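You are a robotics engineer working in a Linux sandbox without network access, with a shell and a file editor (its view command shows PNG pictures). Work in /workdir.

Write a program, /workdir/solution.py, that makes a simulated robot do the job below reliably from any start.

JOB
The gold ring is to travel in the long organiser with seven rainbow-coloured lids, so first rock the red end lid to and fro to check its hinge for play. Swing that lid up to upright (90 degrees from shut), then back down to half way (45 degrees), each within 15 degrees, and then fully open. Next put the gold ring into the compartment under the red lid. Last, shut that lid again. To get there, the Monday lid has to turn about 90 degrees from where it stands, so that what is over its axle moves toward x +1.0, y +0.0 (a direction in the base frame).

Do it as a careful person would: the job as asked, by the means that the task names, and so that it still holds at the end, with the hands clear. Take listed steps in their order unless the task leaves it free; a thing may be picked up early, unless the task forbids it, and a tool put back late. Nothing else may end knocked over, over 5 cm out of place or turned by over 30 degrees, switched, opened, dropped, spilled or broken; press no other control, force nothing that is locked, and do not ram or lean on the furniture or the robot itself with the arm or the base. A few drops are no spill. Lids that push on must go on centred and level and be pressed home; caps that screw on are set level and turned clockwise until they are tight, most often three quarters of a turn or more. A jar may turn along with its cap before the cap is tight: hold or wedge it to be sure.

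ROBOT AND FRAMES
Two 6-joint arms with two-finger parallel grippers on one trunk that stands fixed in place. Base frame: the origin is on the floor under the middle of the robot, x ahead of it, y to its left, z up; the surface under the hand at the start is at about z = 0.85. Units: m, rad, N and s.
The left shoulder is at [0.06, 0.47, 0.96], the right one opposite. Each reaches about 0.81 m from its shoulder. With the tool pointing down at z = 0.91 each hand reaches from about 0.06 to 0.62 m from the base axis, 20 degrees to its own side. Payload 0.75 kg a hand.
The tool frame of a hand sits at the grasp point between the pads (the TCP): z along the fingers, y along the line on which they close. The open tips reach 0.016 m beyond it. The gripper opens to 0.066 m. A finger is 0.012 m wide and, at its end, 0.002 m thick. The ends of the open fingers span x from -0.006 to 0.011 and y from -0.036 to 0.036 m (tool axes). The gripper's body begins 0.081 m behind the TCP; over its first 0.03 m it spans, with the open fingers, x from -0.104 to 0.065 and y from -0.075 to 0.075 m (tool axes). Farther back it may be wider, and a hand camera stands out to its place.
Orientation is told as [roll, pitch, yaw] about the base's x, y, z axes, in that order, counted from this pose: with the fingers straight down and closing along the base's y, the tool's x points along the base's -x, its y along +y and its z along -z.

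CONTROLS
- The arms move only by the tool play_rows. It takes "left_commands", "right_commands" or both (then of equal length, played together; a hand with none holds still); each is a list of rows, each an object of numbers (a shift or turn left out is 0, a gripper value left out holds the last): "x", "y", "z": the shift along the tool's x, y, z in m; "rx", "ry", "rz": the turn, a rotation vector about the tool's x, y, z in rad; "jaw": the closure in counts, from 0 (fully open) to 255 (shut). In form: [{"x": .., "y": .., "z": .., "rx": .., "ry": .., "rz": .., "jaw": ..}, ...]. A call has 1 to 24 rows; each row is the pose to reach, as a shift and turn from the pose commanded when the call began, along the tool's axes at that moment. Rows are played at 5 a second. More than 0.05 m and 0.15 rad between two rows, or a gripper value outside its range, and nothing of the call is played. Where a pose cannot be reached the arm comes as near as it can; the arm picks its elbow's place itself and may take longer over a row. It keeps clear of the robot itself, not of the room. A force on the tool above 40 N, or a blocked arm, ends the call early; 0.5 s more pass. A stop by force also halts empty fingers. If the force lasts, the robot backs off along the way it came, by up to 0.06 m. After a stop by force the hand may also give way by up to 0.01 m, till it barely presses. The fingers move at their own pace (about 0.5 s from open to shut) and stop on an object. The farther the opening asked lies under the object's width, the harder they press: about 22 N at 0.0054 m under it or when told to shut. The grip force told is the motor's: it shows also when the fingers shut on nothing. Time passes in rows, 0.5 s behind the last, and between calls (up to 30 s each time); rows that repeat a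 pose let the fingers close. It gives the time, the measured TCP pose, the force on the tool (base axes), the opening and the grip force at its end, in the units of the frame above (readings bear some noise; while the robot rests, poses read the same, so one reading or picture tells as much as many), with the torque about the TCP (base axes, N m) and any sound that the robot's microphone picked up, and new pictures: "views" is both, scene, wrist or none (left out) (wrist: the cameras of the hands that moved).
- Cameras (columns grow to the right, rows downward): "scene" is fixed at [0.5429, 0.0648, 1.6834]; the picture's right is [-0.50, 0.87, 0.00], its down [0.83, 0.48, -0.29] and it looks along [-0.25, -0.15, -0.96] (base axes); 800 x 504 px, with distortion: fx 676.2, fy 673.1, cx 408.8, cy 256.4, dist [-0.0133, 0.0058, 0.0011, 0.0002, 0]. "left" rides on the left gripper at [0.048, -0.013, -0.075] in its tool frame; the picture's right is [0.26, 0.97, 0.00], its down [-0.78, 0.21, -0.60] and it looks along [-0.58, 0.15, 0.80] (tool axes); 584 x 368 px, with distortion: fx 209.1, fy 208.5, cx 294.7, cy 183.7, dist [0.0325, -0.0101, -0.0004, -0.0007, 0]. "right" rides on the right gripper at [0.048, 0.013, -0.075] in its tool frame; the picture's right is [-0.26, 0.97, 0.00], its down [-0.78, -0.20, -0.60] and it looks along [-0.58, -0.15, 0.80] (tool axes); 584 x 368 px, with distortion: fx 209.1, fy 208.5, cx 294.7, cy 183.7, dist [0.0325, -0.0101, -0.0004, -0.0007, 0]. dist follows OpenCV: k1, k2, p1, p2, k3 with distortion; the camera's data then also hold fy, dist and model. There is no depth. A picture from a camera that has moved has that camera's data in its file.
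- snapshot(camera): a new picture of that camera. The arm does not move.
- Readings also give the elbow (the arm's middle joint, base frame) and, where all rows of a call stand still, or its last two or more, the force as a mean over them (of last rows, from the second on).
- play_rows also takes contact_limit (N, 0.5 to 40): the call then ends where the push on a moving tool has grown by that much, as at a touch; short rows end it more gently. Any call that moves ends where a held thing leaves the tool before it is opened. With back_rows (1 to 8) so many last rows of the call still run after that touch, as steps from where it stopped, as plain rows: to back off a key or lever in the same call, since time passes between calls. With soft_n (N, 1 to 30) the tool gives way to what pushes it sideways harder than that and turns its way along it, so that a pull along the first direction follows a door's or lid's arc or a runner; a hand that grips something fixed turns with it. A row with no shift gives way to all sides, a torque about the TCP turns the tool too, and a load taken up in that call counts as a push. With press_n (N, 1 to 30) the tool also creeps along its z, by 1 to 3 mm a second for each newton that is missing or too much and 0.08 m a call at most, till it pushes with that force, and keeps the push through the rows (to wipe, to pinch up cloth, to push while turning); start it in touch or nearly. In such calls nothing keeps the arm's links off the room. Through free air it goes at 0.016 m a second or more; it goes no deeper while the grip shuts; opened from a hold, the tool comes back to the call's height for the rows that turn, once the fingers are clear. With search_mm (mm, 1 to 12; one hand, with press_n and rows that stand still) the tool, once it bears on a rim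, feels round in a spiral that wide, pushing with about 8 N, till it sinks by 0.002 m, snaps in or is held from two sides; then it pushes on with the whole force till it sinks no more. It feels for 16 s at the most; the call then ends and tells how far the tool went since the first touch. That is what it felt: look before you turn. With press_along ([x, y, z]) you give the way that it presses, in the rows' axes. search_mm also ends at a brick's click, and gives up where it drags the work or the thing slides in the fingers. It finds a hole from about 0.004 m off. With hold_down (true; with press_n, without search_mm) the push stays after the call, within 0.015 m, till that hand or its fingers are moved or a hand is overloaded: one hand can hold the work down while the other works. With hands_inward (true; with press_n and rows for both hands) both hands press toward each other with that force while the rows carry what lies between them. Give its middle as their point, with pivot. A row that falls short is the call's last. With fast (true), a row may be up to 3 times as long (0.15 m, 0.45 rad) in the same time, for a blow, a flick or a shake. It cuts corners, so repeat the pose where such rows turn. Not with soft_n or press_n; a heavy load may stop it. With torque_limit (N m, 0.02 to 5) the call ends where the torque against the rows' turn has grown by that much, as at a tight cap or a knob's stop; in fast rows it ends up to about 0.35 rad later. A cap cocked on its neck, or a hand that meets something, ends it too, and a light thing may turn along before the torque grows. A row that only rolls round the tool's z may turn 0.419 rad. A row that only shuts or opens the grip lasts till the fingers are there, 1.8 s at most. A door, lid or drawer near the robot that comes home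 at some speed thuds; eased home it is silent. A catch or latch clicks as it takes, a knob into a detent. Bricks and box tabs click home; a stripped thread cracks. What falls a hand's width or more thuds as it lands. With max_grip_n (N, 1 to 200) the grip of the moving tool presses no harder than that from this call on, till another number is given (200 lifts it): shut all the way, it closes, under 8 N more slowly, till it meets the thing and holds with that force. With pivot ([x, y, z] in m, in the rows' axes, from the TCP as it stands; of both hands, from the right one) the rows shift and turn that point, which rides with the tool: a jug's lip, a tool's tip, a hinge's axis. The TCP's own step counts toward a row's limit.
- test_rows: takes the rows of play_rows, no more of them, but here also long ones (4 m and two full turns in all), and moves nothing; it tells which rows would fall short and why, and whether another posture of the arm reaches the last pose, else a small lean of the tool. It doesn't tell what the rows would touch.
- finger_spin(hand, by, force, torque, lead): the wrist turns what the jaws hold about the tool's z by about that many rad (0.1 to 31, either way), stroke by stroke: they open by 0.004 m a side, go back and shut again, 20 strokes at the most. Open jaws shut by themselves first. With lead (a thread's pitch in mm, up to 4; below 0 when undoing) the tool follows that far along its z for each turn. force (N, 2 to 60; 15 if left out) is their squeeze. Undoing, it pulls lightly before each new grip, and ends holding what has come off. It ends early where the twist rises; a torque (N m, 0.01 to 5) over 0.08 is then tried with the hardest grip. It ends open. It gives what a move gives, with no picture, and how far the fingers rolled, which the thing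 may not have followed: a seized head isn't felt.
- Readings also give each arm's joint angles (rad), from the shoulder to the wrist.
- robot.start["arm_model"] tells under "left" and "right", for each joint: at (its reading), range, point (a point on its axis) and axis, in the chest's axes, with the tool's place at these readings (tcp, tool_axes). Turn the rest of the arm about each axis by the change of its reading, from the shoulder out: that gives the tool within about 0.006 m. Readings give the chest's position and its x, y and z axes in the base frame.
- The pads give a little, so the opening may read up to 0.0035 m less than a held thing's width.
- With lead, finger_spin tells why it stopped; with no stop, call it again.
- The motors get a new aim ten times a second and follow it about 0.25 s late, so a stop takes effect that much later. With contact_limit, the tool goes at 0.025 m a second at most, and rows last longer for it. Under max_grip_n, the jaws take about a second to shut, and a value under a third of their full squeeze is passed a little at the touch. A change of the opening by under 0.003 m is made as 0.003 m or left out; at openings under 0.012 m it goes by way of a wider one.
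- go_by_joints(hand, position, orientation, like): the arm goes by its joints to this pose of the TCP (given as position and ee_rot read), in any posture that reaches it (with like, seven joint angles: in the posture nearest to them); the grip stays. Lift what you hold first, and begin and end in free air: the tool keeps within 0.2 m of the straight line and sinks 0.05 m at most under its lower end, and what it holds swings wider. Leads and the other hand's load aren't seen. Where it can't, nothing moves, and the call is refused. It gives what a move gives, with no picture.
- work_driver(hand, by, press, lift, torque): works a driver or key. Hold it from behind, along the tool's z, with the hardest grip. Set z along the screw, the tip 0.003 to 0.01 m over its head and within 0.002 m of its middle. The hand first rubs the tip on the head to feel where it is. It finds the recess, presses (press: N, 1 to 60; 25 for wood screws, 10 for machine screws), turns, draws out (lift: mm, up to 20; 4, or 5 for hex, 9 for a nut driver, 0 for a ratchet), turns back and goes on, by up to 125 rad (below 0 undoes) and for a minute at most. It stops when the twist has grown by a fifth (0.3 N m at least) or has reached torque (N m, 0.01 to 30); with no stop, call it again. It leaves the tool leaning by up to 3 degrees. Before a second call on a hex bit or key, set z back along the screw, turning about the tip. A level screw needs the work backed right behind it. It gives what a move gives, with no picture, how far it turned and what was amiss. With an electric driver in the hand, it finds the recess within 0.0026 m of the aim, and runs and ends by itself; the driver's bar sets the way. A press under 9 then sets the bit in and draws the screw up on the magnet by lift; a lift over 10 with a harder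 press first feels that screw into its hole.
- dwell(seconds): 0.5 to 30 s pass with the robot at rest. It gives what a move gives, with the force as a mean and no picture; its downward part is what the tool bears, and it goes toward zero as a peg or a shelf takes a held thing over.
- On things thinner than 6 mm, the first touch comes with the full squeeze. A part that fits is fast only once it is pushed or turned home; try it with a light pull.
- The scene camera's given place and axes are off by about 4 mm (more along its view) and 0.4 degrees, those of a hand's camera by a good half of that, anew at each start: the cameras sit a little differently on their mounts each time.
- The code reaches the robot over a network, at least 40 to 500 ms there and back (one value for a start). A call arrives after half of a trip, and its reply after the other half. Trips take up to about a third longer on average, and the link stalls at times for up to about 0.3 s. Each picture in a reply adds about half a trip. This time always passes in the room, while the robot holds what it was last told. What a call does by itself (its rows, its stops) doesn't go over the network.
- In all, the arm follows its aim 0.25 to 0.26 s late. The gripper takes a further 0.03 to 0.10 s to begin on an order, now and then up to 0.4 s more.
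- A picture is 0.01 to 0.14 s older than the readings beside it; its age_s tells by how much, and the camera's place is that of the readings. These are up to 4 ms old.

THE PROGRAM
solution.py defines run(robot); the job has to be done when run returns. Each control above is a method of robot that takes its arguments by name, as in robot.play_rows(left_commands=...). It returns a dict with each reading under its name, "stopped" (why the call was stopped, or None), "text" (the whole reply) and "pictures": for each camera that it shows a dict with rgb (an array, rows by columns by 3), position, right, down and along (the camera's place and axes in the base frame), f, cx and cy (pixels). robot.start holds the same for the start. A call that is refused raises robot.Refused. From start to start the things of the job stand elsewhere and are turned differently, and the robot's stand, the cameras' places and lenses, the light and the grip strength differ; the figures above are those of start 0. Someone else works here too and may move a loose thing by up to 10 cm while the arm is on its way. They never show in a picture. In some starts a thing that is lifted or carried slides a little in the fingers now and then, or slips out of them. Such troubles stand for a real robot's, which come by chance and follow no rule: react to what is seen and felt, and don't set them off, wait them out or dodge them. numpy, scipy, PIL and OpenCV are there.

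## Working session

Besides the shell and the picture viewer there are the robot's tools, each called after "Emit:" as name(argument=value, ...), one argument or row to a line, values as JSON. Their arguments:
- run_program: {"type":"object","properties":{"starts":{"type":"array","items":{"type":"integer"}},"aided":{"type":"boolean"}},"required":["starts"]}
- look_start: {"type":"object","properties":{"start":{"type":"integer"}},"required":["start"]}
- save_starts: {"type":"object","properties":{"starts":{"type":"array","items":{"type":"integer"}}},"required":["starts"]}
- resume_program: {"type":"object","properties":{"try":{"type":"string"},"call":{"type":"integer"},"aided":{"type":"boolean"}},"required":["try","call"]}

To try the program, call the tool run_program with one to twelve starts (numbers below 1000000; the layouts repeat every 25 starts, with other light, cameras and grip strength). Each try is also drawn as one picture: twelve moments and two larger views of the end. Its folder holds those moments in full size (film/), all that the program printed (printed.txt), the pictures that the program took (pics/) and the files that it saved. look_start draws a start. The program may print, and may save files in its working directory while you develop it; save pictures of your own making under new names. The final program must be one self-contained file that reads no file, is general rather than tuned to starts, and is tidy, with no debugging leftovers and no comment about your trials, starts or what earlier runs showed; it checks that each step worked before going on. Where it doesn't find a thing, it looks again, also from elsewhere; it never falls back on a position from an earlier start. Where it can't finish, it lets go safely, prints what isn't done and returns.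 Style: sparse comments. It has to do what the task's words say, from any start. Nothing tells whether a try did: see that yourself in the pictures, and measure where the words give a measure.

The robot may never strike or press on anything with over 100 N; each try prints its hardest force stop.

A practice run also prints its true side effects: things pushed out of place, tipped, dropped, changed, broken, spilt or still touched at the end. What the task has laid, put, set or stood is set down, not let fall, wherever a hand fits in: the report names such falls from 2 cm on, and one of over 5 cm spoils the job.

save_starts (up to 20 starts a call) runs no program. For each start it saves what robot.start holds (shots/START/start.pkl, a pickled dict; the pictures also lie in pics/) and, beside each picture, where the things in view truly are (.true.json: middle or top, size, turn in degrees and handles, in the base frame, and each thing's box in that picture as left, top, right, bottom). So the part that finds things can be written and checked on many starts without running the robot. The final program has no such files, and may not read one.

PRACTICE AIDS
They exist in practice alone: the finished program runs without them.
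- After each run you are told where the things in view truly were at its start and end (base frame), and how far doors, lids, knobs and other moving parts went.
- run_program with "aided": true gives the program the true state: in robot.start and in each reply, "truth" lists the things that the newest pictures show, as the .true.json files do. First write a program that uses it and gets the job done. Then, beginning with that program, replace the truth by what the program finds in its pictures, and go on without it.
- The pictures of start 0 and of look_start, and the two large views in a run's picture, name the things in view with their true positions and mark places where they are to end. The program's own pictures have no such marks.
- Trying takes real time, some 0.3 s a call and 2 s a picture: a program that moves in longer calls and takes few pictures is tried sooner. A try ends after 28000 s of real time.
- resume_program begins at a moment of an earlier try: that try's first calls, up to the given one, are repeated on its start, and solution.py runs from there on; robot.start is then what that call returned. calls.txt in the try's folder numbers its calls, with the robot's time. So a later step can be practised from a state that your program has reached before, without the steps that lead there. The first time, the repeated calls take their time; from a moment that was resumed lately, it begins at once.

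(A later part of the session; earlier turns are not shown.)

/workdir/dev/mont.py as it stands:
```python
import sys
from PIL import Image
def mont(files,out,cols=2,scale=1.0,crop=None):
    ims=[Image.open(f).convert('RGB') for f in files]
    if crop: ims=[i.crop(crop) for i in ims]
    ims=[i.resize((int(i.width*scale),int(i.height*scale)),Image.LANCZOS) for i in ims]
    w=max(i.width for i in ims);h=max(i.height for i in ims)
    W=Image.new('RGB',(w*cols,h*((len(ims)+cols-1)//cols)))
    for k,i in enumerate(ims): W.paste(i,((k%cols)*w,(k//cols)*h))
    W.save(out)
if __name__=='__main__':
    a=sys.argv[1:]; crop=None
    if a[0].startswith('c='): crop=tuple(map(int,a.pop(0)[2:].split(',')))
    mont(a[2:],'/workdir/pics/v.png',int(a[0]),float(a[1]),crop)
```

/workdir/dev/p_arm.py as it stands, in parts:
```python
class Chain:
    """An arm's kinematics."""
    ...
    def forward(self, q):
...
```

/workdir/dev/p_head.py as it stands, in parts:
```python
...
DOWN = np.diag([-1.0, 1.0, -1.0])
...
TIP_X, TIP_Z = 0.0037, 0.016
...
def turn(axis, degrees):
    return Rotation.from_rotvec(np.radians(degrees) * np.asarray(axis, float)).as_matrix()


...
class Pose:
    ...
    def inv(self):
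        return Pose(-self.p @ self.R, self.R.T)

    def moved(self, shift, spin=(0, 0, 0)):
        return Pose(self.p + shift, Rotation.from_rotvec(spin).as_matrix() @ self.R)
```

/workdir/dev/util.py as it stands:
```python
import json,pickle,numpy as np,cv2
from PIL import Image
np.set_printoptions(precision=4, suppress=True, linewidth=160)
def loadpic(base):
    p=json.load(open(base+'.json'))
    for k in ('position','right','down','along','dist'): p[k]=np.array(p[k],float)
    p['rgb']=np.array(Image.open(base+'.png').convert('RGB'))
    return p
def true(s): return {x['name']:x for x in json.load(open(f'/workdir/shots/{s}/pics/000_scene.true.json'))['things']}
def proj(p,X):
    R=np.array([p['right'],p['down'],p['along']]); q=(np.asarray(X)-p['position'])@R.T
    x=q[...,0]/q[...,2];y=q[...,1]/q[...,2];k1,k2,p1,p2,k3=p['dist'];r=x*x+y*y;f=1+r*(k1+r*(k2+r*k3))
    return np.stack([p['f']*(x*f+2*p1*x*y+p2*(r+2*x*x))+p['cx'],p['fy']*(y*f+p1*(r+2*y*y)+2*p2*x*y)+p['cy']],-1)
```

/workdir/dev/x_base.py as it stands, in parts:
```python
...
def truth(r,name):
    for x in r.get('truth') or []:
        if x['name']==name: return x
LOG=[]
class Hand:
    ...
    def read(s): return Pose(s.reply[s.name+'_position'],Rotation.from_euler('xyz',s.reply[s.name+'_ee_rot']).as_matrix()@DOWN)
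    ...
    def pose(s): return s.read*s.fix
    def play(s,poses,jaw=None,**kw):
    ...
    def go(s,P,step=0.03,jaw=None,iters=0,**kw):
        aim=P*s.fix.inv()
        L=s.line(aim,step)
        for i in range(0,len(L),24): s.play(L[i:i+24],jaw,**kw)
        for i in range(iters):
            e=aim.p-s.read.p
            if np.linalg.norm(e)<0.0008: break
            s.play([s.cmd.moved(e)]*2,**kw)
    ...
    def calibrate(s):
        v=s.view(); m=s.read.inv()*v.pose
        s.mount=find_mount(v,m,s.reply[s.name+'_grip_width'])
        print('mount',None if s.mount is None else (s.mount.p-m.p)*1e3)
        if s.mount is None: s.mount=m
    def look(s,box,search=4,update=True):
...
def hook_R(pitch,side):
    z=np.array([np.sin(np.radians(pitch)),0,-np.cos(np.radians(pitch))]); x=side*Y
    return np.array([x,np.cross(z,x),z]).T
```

View /workdir/pics/v.png

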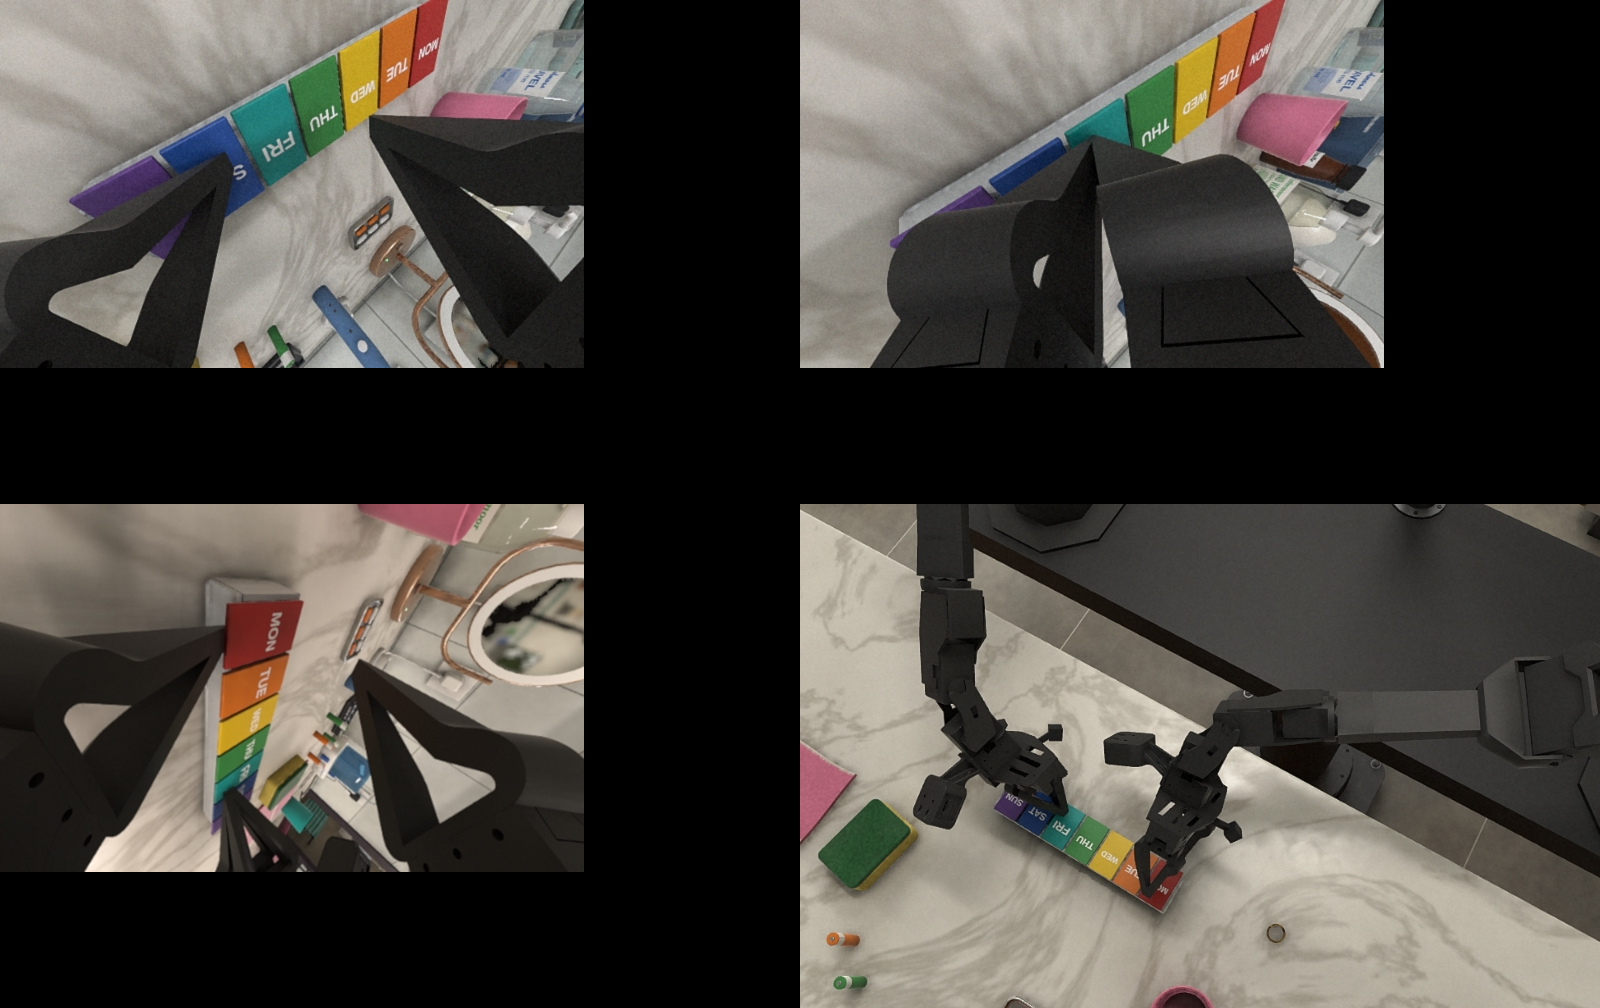

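```bash
cd /workdir/dev; tail -4 ../runs/006_start0/calls.txt; cat > e4.py <<'EOF'
def run(robot):
    print(list(robot.start.keys()))
    import os; print(os.getcwd(), os.path.exists('/workdir/dev/util.py'))
    R=Rotation.from_euler('xyz',robot.start['left_ee_rot']).as_matrix()@DOWN
    d=R.T@np.array([0.0003,0,0.003])
    for i in range(12):
        r=robot.play_rows(left_commands=[dict(x=float(d[0]),y=float(d[1]),z=float(d[2]))],views='wrist')
        t=truth(r,'Monday lid'); o=truth(r,'weekly pill organiser')
        print(i,r['left_position'],r['left_force'],r['right_position'],r['right_force'],t['now'],t['pivot'],o['tilt'],o['yaw'],[l for l in r['text'].split('\n') if not l.startswith(('left','right','time','chest'))])
        if t['now']>5: break
EOF
cat p_head.py p_vision.py p_arm.py x_base.py e4.py > ../solution.py
```

```text
43 44.2 s snapshot
44 45.6 s play_rows
45 45.9 s snapshot
46 46.6 s snapshot
```

Emit:
resume_program(
  try="006_start0",
  call=44,
  aided=true,
)

```text
start 0: the program ran to its end; ended at 59 s after 12 calls; force stops 0; side effects: pill box fri is still touched; picture: runs/007_start0/film.png
truly, at the start (base frame, m): Monday lid middle [0.477, -0.036, 0.876], turned to -0.0 degrees (shut 0.0, open 120.0); gold ring middle [0.465, 0.117, 0.853], turned 36.0 degrees; Monday compartment top [0.48, -0.036, 0.853], turned -90.0 degrees; Wednesday lid middle [0.477, -0.105, 0.876], turned to -0.0 degrees (shut 0.0, open 120.0); Tuesday lid middle [0.477, -0.071, 0.876], turned to -0.0 degrees (shut 0.0, open 120.0); Thursday lid middle [0.477, -0.14, 0.876], turned to -0.0 degrees (shut 0.0, open 120.0); Friday lid middle [0.477, -0.175, 0.876], turned to -0.0 degrees (shut 0.0, open 120.0); weekly pill organiser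 middle [0.48, -0.14, 0.862], turned -90.0 degrees; Saturday lid middle [0.477, -0.209, 0.876], turned to -0.0 degrees (shut 0.0, open 120.0); Sunday lid middle [0.477, -0.244, 0.876], turned to -0.0 degrees (shut 0.0, open 120.0); travel bottle cap middle [0.61, 0.18, 0.968], turned -80.0 degrees; mixing cup middle [0.6, 0.07, 0.885], turned -90.0 degrees; travel bottle middle [0.61, 0.18, 0.911], turned -80.0 degrees; hand wash bottle pump middle [0.715, 0.08, 1.009], slid to -0.0 (shut 0.0, open 0.012)
truly, at the end (base frame, m): Monday lid middle [0.495, -0.03, 0.876], turned to -0.0 degrees (shut 0.0, open 120.0); gold ring middle [0.465, 0.117, 0.853], turned 36.0 degrees; Monday compartment top [0.499, -0.03, 0.853], turned -94.0 degrees; Friday lid middle [0.486, -0.168, 0.876], turned to -0.0 degrees (shut 0.0, open 120.0); Saturday lid middle [0.484, -0.202, 0.876], turned to -0.0 degrees (shut 0.0, open 120.0); Thursday lid middle [0.489, -0.133, 0.876], turned to -0.0 degrees (shut 0.0, open 120.0); Sunday lid middle [0.482, -0.237, 0.876], turned to -0.0 degrees (shut 0.0, open 120.0); weekly pill organiser middle [0.492, -0.133, 0.862], turned -94.0 degrees; Tuesday lid middle [0.493, -0.064, 0.876], turned to -0.0 degrees (shut 0.0, open 120.0); Wednesday lid middle [0.491, -0.099, 0.876], turned to -0.0 degrees (shut 0.0, open 120.0); mixing cup middle [0.6, 0.07, 0.885], turned -90.0 degrees; vitamin caplet middle [0.693, -0.045, 0.857], turned -90.0 degrees; vitamin caplet middle [0.693, -0.07, 0.857], turned -90.0 degrees; sponge middle [0.62, -0.36, 0.866]; vitamin caplet middle [0.693, -0.095, 0.857], turned -90.0 degrees; tablet dish middle [0.705, -0.07, 0.855], turned -90.0 degrees
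truly, parts that move: Monday lid turns from 0 (shut) to 120 (open) degrees: -0 at the start, -0 to 0.2 on the way, -0 at the end; Wednesday lid turns from 0 (shut) to 120 (open) degrees: -0 at the start, -0 to -0 on the way, -0 at the end; Tuesday lid turns from 0 (shut) to 120 (open) degrees: -0 at the start, -0 to -0 on the way, -0 at the end; Thursday lid turns from 0 (shut) to 120 (open) degrees: -0 at the start, -0 to -0 on the way, -0 at the end; Friday lid turns from 0 (shut) to 120 (open) degrees: -0 at the start, -0 to -0 on the way, -0 at the end; Saturday lid turns from 0 (shut) to 120 (open) degrees: -0 at the start, -0 to -0 on the way, -0 at the end; Sunday lid turns from 0 (shut) to 120 (open) degrees: -0 at the start, -0 to -0 on the way, -0 at the end; hand wash bottle pump slides from 0 (shut) to 12 (open) mm: -0 at the start, -0 to -0 on the way, -0 at the end
['stopped', 'text', 'time_s', 'left_position', 'left_ee_rot', 'left_force', 'left_torque', 'left_grip_width', 'left_finger_force', 'left_joint angles', 'left_elbow', 'right_position', 'right_ee_rot', 'right_force', 'right_still pressing with', 'right_torque', 'right_grip_width', 'right_finger_force', 'right_joint angles', 'right_elbow', "left joints allow a turn about the tool's z of", 'chest position', 'chest axes', 'truth', 'pictures', 'arm_model']
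/workdir/runs/007_start0 True
0 [0.475, -0.0314, 0.9084] [-11.2, 21.3, -8.4] [0.4724, -0.1819, 0.8955] [-0.2, -0.7, 13.0] 0.2 [0.514, -0.029, 0.876] 1 -91.0 []
1 [0.4754, -0.0312, 0.9089] [-6.7, 9.8, -8.8] [0.4725, -0.1819, 0.8956] [0.0, 0.1, 13.1] 0.2 [0.514, -0.029, 0.877] 1 -91.0 []
2 [0.4753, -0.0309, 0.9093] [-6.4, 12.3, -9.4] [0.4726, -0.1819, 0.8956] [1.8, -0.6, 12.0] 0.2 [0.515, -0.029, 0.877] 1 -91.0 []
3 [0.4756, -0.0311, 0.9118] [-10.9, 17.7, -10.4] [0.4729, -0.1818, 0.8958] [0.2, -0.5, 14.6] 0.2 [0.516, -0.029, 0.878] 1 -92.0 []
4 [0.4762, -0.031, 0.9138] [-3.1, 5.6, -9.2] [0.4732, -0.182, 0.8966] [-1.4, -1.8, 12.7] 0.2 [0.517, -0.03, 0.88] 1 -92.0 []
5 [0.4777, -0.0314, 0.9186] [-4.8, 9.5, -4.9] [0.4731, -0.1827, 0.8948] [-2.9, -1.4, 14.1] -0.0 [0.523, -0.032, 0.874] 0 -94.0 []
6 [0.4797, -0.0308, 0.9226] [-2.1, 3.8, -7.2] [0.473, -0.1827, 0.8947] [1.2, -1.0, 14.5] -0.0 [0.522, -0.032, 0.875] 0 -94.0 []
7 [0.4803, -0.031, 0.9253] [-1.6, 3.2, -7.8] [0.473, -0.1826, 0.8947] [2.0, -0.5, 13.5] -0.0 [0.522, -0.032, 0.875] 1 -94.0 []
8 [0.4806, -0.0306, 0.9266] [3.8, -7.2, -7.5] [0.4729, -0.1825, 0.8947] [1.3, -1.5, 13.8] -0.0 [0.522, -0.032, 0.875] 1 -94.0 []
9 [0.4805, -0.0297, 0.9275] [-0.4, -0.4, -8.3] [0.4729, -0.1825, 0.8947] [0.3, -0.8, 15.0] -0.0 [0.522, -0.032, 0.875] 1 -94.0 []
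10 [0.4813, -0.0305, 0.9327] [-1.1, 1.6, -7.9] [0.4729, -0.1824, 0.8947] [1.6, -0.9, 13.8] -0.0 [0.522, -0.032, 0.875] 1 -94.0 []
11 [0.4817, -0.0311, 0.9382] [-0.5, 1.3, -7.5] [0.4728, -0.1824, 0.8947] [0.4, -1.1, 13.8] -0.0 [0.522, -0.032, 0.875] 1 -94.0 []
```

```bash
cd /workdir/dev; cat > e5.py <<'EOF'
def run(robot):
    L=Hand(robot,'left'); Rr=Hand(robot,'right')
    t=truth(robot.start,'Monday lid'); box=Pose(t['pivot'])
    L.calibrate(); Rr.calibrate()
    RH=turn(X,35)@DOWN
    def hold(p): return box*Pose(np.array(p)-RH@[TIP_X,0,TIP_Z],RH)
    Rr.go(hold([-0.04,-0.069,0.05])); Rr.look(box,8)
    Rr.go(hold([-0.04,-0.069,0.03]),iters=2); Rr.look(box)
    Rr.go(hold([-0.04,-0.069,0.008]),iters=2,jaw=255)
    Rr.play([Rr.cmd]*4,press_n=25,hold_down=True,press_along=list(Rr.cmd.R.T@-Z))
    print('hold',box.inv()(Rr.pose([TIP_X,0,TIP_Z]))*1e3,Rr.reply['right_force'],Rr.reply['time_s'],Rr.reply.get('right_still pressing with'))
    Rr.look(box,8)
    side=1; R=turn(Z,-15)@hook_R(63,side); C=[0.0085,-0.033,TIP_Z]
    def at(p): return box*Pose(np.array(p)-R@C,R)
    def tip(): print('     tip',box.inv()(L.pose(C))*1e3,'right',L.reply['right_position'],L.reply['right_force'],'lag',(L.read.p-L.cmd.p)*1e3)
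    L.go(at([-0.08,0,0.05])); L.look(box,8)
    L.go(at([-0.07,0,0.0]),iters=2); L.look(box)
    L.go(at([-0.057,0,-0.006]),iters=3); L.look(box); tip()
    L.go(at([-0.046,0,-0.006]),iters=2); L.look(box); tip()
    for i in range(14):
        L.play([L.cmd.moved([0.0003,0,0.004])]); a=L.look(box,update=False); tip()
        if truth(L.snap,'Monday lid')['now']>5: break
    robot.snapshot(camera='scene')
    pickle.dump(LOG,open('log.pkl','wb'))
EOF
cat p_head.py p_vision.py p_arm.py x_base.py e5.py > ../solution.py
```

```text
(no output)
```

Emit:
run_program(
  starts=[0],
  aided=true,
)

```text
start 0: the program ran to its end; ended at 54 s after 54 calls; force stops 0; side effects: pill box wed is still touched; picture: runs/008_start0/film.png
truly, at the start (base frame, m): Monday lid middle [0.477, -0.036, 0.876], turned to -0.0 degrees (shut 0.0, open 120.0); gold ring middle [0.465, 0.117, 0.853], turned 36.0 degrees; Monday compartment top [0.48, -0.036, 0.853], turned -90.0 degrees; Wednesday lid middle [0.477, -0.105, 0.876], turned to -0.0 degrees (shut 0.0, open 120.0); Tuesday lid middle [0.477, -0.071, 0.876], turned to -0.0 degrees (shut 0.0, open 120.0); Thursday lid middle [0.477, -0.14, 0.876], turned to -0.0 degrees (shut 0.0, open 120.0); Friday lid middle [0.477, -0.175, 0.876], turned to -0.0 degrees (shut 0.0, open 120.0); weekly pill organiser middle [0.48, -0.14, 0.862], turned -90.0 degrees; Saturday lid middle [0.477, -0.209, 0.876], turned to -0.0 degrees (shut 0.0, open 120.0); Sunday lid middle [0.477, -0.244, 0.876], turned to -0.0 degrees (shut 0.0, open 120.0); travel bottle cap middle [0.61, 0.18, 0.968], turned -80.0 degrees; mixing cup middle [0.6, 0.07, 0.885], turned -90.0 degrees; travel bottle middle [0.61, 0.18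, 0.911], turned -80.0 degrees; hand wash bottle pump middle [0.715, 0.08, 1.009], slid to -0.0 (shut 0.0, open 0.012)
truly, at the end (base frame, m): Monday lid middle [0.501, -0.023, 0.897], turned to 54.1 degrees (shut 0.0, open 120.0); gold ring middle [0.465, 0.117, 0.853], turned 36.0 degrees; Monday compartment top [0.492, -0.023, 0.853], turned -91.0 degrees; Wednesday lid middle [0.487, -0.092, 0.876], turned to -0.0 degrees (shut 0.0, open 120.0); Thursday lid middle [0.487, -0.126, 0.876], turned to -0.0 degrees (shut 0.0, open 120.0); weekly pill organiser middle [0.49, -0.126, 0.862], turned -91.0 degrees; Tuesday lid middle [0.488, -0.057, 0.876], turned to -0.0 degrees (shut 0.0, open 120.0); Friday lid middle [0.486, -0.161, 0.876], turned to -0.0 degrees (shut 0.0, open 120.0); Saturday lid middle [0.485, -0.195, 0.876], turned to -0.0 degrees (shut 0.0, open 120.0); Sunday lid middle [0.485, -0.23, 0.876], turned to -0.0 degrees (shut 0.0, open 120.0); mixing cup middle [0.6, 0.07, 0.885], turned -90.0 degrees; vitamin caplet middle [0.693, -0.095, 0.857], turned -90.0 degrees; vitamin caplet middle [0.693, -0.07, 0.857], turned -90.0 degrees; vitamin caplet middle [0.693, -0.045, 0.857], turned -90.0 degrees; tablet dish middle [0.705, -0.07, 0.855], turned -90.0 degrees; calcium caplet middle [0.717, -0.095, 0.857], turned -90.0 degrees
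truly, parts that move: Monday lid turns from 0 (shut) to 120 (open) degrees: -0 at the start, -0 to 54.1 on the way, 54.1 at the end; Wednesday lid turns from 0 (shut) to 120 (open) degrees: -0 at the start, -0 to -0 on the way, -0 at the end; Tuesday lid turns from 0 (shut) to 120 (open) degrees: -0 at the start, -0 to -0 on the way, -0 at the end; Thursday lid turns from 0 (shut) to 120 (open) degrees: -0 at the start, -0 to -0 on the way, -0 at the end; Friday lid turns from 0 (shut) to 120 (open) degrees: -0 at the start, -0 to -0 on the way, -0 at the end; Saturday lid turns from 0 (shut) to 120 (open) degrees: -0 at the start, -0 to -0 on the way, -0 at the end; Sunday lid turns from 0 (shut) to 120 (open) degrees: -0 at the start, -0 to -0 on the way, -0 at the end; hand wash bottle pump slides from 0 (shut) to 12 (open) mm: -0 at the start, -0 to -0 on the way, -0 at the end
 -0.105, 0.8933] [-1.0, -1.6, 24.9] lag [ -3.4949  -0.117  -16.0389]
  look: tcp in box [-48.5332  -9.9541  33.4638] true-read [-15.9 -14.5   2.5] [ 4.4 -1.6 -1.1] ang 0.7 good 0.63 truth (-0.0, [0.515, -0.023, 0.874], (-91.0, 0)) F [-2.7, 4.8, -6.9]
     tip [-47.3405  -0.5232  -3.5562] right [0.4758, -0.1049, 0.8932] [-1.0, -1.9, 24.1] lag [ -3.5949   0.183  -18.6389]
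  look: tcp in box [-48.5346  -9.3745  35.5301] true-read [-16.1 -14.2   4.3] [ 4.7 -0.3 -1.1] ang 1.6 good 0.64 truth (-0.0, [0.515, -0.023, 0.874], (-91.0, 0)) F [-1.5, 2.1, -7.7]
     tip [-47.2603   0.0231  -3.3398] right [0.4758, -0.1049, 0.8932] [-0.9, -2.2, 25.2] lag [ -3.6949   0.483  -22.4389]
  look: tcp in box [-47.8833  -9.7414  33.7289] true-read [-15.7 -14.7   2. ] [ 4.  -2.2 -1.3] ang 0.2 good 0.64 truth (0.0, [0.515, -0.023, 0.874], (-91.0, 0)) F [-2.5, 0.6, -9.0]
     tip [-47.1776   0.2624  -2.7945] right [0.4759, -0.1049, 0.8932] [-1.1, -0.6, 24.4] lag [ -3.7949   0.683  -25.9389]
  look: tcp in box [-48.8894  -8.9737  37.0529] true-read [-16.7 -14.2   4.6] [ 4.8 -0.2 -1. ] ang 1.2 good 0.66 truth (0.1, [0.516, -0.023, 0.874], (-91.0, 0)) F [2.9, -3.4, -11.4]
     tip [-47.2625   0.556   -1.9702] right [0.4759, -0.1048, 0.8933] [-1.3, -1.2, 24.7] lag [ -4.0949   0.883  -29.1389]
  look: tcp in box [-48.7972  -8.9175  37.3699] true-read [-16.6 -14.3   4.5] [ 4.7 -0.3 -1.1] ang 1.4 good 0.66 truth (0.1, [0.516, -0.023, 0.874], (-91.0, 0)) F [-0.2, 0.5, -12.1]
     tip [-47.4728   0.854   -1.4907] right [0.4759, -0.1047, 0.8933] [-0.5, -1.4, 24.8] lag [ -4.3949   1.083  -32.7389]
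  look: tcp in box [-49.0224  -8.6788  37.8491] true-read [-16.4 -14.1   4.9] [ 4.9 -0.2 -1. ] ang 1.4 good 0.67 truth (0.2, [0.516, -0.023, 0.874], (-91.0, 0)) F [0.5, -0.2, -15.0]
     tip [-48.0407   0.8976  -1.4214] right [0.4759, -0.1046, 0.8933] [-2.6, -0.1, 24.6] lag [ -5.0949   1.083  -36.7389]
  look: tcp in box [-48.7296  -9.1921  36.2925] true-read [-16.1 -15.1   2.8] [ 4.3 -1.9 -1.2] ang 1.0 good 0.63 truth (0.8, [0.516, -0.023, 0.874], (-91.0, 0)) F [-1.6, 3.4, -15.8]
     tip [-48.2953   1.4202  -0.7087] right [0.4757, -0.1046, 0.8934] [-0.2, -2.5, 23.8] lag [ -5.3949   1.583  -40.1389]
  look: tcp in box [-46.0107  -9.0598  56.1212] true-read [-16.6 -14.2   3.2] [ 4.3 -2.1 -1.1] ang 55.6 good 0.65 truth (54.1, [0.516, -0.023, 0.875], (-91.0, 0)) F [1.3, -1.0, -8.6]
     tip [-44.2601   0.403   18.3492] right [0.4757, -0.1047, 0.8933] [-1.8, 0.0, 24.8] lag [ -2.4949   0.783  -24.7389]
```

```bash
cd /workdir/dev; head -8 ../runs/008_start0/printed.txt | cut -c1-250; cat > t3.py <<'EOF'
from vis import *
exec(open('p_arm.py').read())
d=pickle.load(open('/workdir/shots/0/start.pkl','rb'))
ch=Chain(d['arm_model']['left'],Pose(d['chest position']))
LOG=pickle.load(open('/workdir/runs/008_start0/log.pkl','rb'))
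for l in LOG[-14:]:
    T,J=ch.forward(l['q']); e=l['qc']-l['q']
    print(l['t'],'cmd-q',np.round(e*1e3,1),'z share mm',np.round(J[2]*e*1e3,1),l['F'])
print(l['q'],J[:3])
EOF
python3 t3.py; cd ..; P=runs/008_start0/pics;  python3 dev/mont.py 2 1.0 $(ls $P/*right.png | tail -1) $(ls $P/*left.png | tail -2) $(ls $P/*scene.png | tail -1)
```

```text
mount [ 2.7938  1.1137 -3.543 ]
mount [-3.1328 -2.1867  2.5073]
  look: tcp in box [-43.118  -78.7927  61.3267] true-read [-1.  -0.4 -3.3] [-1.2  3.1 -4.6] ang 0.3 good 0.9 truth (-0.0, [0.503, -0.036, 0.874], (-90.0, 0)) F [-13.8, -8.2, 0.3]
  look: tcp in box [-36.0511 -79.412   42.0174] true-read [-1.3 -0.6 -2.7] [-1.5  3.7 -4.6] ang 0.1 good 0.85 truth (-0.0, [0.503, -0.036, 0.874], (-90.0, 0)) F [-3.0, -2.4, 2.9]
hold [-36.3103 -64.3974   4.2802] [3.4, -1.5, 19.0] 12.1 25
  look: tcp in box [-39.3521 -82.1918  17.6107] true-read [-7.6 -8.7 -2.3] [-1.3  4.5 -3.9] ang 0.1 good 0.81 truth (-0.0, [0.51, -0.028, 0.874], (-90.0, 0)) F [3.4, -1.5, 19.0]
  look: tcp in box [-96.7596 -24.0978  97.0381] true-read [-14.5 -14.4   1.9] [ 4.5 -2.2 -1.6] ang 0.4 good 0.81 truth (-0.0, [0.513, -0.025, 0.874], (-91.0, 0)) F [0.1, -4.1, 5.0]
  look: tcp in box [-71.8351  -7.1397  34.339 ] true-read [-15.4 -13.6   2.1] [ 4.3 -1.9 -1.4] ang 0.3 good 0.64 truth (-0.0, [0.514, -0.024, 0.874], (-91.0, 0)) F [0.5, -1.6, 4.7]
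30.9 cmd-q [ -3.6  10.8  -5.6 -13.1  -3.2   9.1] z share mm [ 0.  -6.8  2.2  1.5 -0.1  0. ] [-11.8, 17.3, 4.3]
32.6 cmd-q [-4.1  4.3 -8.1 -5.9  0.1  4.3] z share mm [ 0.  -2.7  3.1  0.7  0.   0. ] [-6.8, 8.9, 1.4]
34.3 cmd-q [-4.6 -2.  -6.  -8.5  1.5  7.4] z share mm [0.  1.3 2.3 1.  0.  0. ] [-8.6, 13.0, -0.2]
35.9 cmd-q [ -3.2  -8.2  -5.  -10.1   3.    7.4] z share mm [0.  5.2 1.9 1.1 0.1 0. ] [-7.4, 9.9, -2.2]
37.6 cmd-q [ -3.7 -14.3  -5.2  -9.7   4.6   9.3] z share mm [0.  9.1 2.  1.1 0.1 0. ] [-5.4, 8.1, -3.3]
39.3 cmd-q [ -2.2 -20.3  -3.6 -10.2   4.3   7.2] z share mm [ 0.  12.9  1.4  1.1  0.1  0. ] [-4.8, 6.2, -4.7]
41.0 cmd-q [ -2.7 -26.2  -3.2 -11.7   3.2  11. ] z share mm [ 0.  16.6  1.2  1.3  0.1  0. ] [-2.7, 4.8, -6.9]
42.6 cmd-q [ -3.2 -29.9  -5.  -10.2   5.1   8.7] z share mm [ 0.  19.   1.9  1.1  0.1  0. ] [-1.5, 2.1, -7.7]
44.2 cmd-q [ -2.7 -35.6  -6.   -9.6   5.2   6.4] z share mm [ 0.  22.6  2.3  1.1  0.1  0. ] [-2.5, 0.6, -9.0]
45.9 cmd-q [ -3.2 -40.1  -6.3 -10.    5.4   4. ] z share mm [ 0.  25.5  2.4  1.1  0.1  0. ] [2.9, -3.4, -11.4]
47.5 cmd-q [ -3.7 -43.4  -7.7 -14.4   6.8   5.6] z share mm [ 0.  27.6  3.   1.6  0.1  0. ] [-0.2, 0.5, -12.1]
49.2 cmd-q [ -2.3 -48.7 -10.3 -16.7   7.2   3.1] z share mm [ 0.  30.9  4.   1.9  0.1  0. ] [0.5, -0.2, -15.0]
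51.0 cmd-q [ -2.8 -51.8 -10.2 -23.1   5.8   2.5] z share mm [ 0.  32.9  4.   2.6  0.1  0. ] [-1.6, 3.4, -15.8]
52.6 cmd-q [ -1.3 -32.8  -6.3  -7.4   3.5   6.9] z share mm [ 0.  20.9  2.5  0.9  0.   0. ] [1.3, -1.0, -8.6]
[ 1.075  0.721  1.26  -1.239  0.728  0.105] [[-0.5009 -0.0156 -0.104  -0.0619  0.0568  0.    ]
 [-0.4138  0.0288  0.1924  0.0235  0.1913  0.    ]
 [-0.     -0.6374 -0.3946 -0.1153  0.0084  0.    ]]
```

View /workdir/pics/v.png

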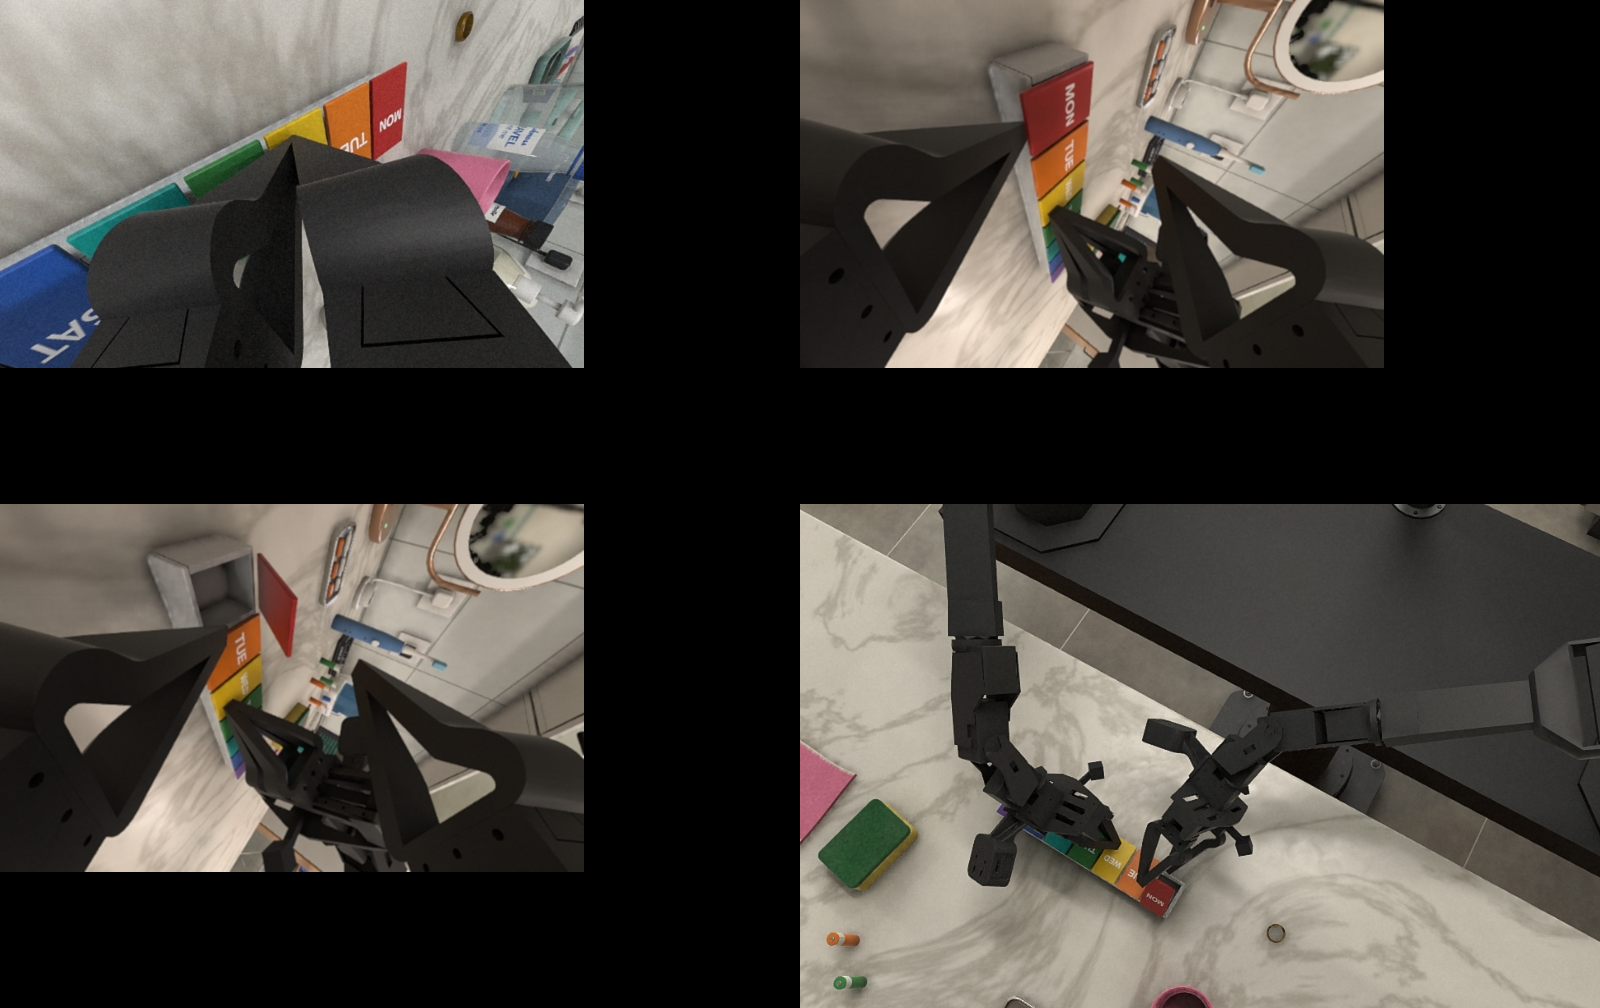

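```bash
cd /workdir/dev; cat > e6.py <<'EOF'
CAGE=False
def run(robot):
    L=Hand(robot,'left'); Rr=Hand(robot,'right')
    t=truth(robot.start,'Monday lid'); box=Pose(t['pivot'])
    L.calibrate(); Rr.calibrate()
    RH=turn(X,35)@DOWN
    L.go(Pose([0.28,0.2,1.06],DOWN))
    def hold(p): return box*Pose(np.array(p)-RH@[TIP_X,0,TIP_Z],RH)
    Rr.go(hold([-0.04,-0.069,0.05])); Rr.look(box,8)
    Rr.go(hold([-0.04,-0.069,0.008]),iters=2,jaw=255)
    Rr.play([Rr.cmd]*8,press_n=25,hold_down=True,press_along=list(Rr.cmd.R.T@-Z))
    side=1; R=turn(Z,-15)@hook_R(63,side); C=np.array([0.0085,-0.033,TIP_Z])
    def at(p): return box*Pose(np.array(p)-R@C,R)
    L.go(at([-0.08,0,0.05])); L.look(box,8)
    L.go(at([-0.06,0,0.0]),iters=2); L.look(box)
    L.go(at([-0.046,0,-0.008]),iters=3); L.look(box)
    out=[]
    for i in range(24):
        z0=L.read.p[2]; L.play([L.cmd.moved([0.0003,0,0.004])]); dz=L.read.p[2]-z0
        out.append((round(dz*1e3,1),L.reply['left_force'][2]))
        if dz>0.008: break
    print(out); L.look(box)
    pickle.dump(LOG,open('log.pkl','wb'))
EOF
cat p_head.py p_vision.py p_arm.py x_base.py e6.py > ../solution.py
cat > rep.sh <<'EOF'
#!/bin/bash
# prints the logs of the last N runs
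cd /workdir/runs; for d in $(ls -d * | sort -n | tail -$1); do echo "== $d"; cut -c1-${2:-250} $d/printed.txt | tail -${3:-100}; done
EOF
chmod +x rep.sh
```

```text
(no output)
```

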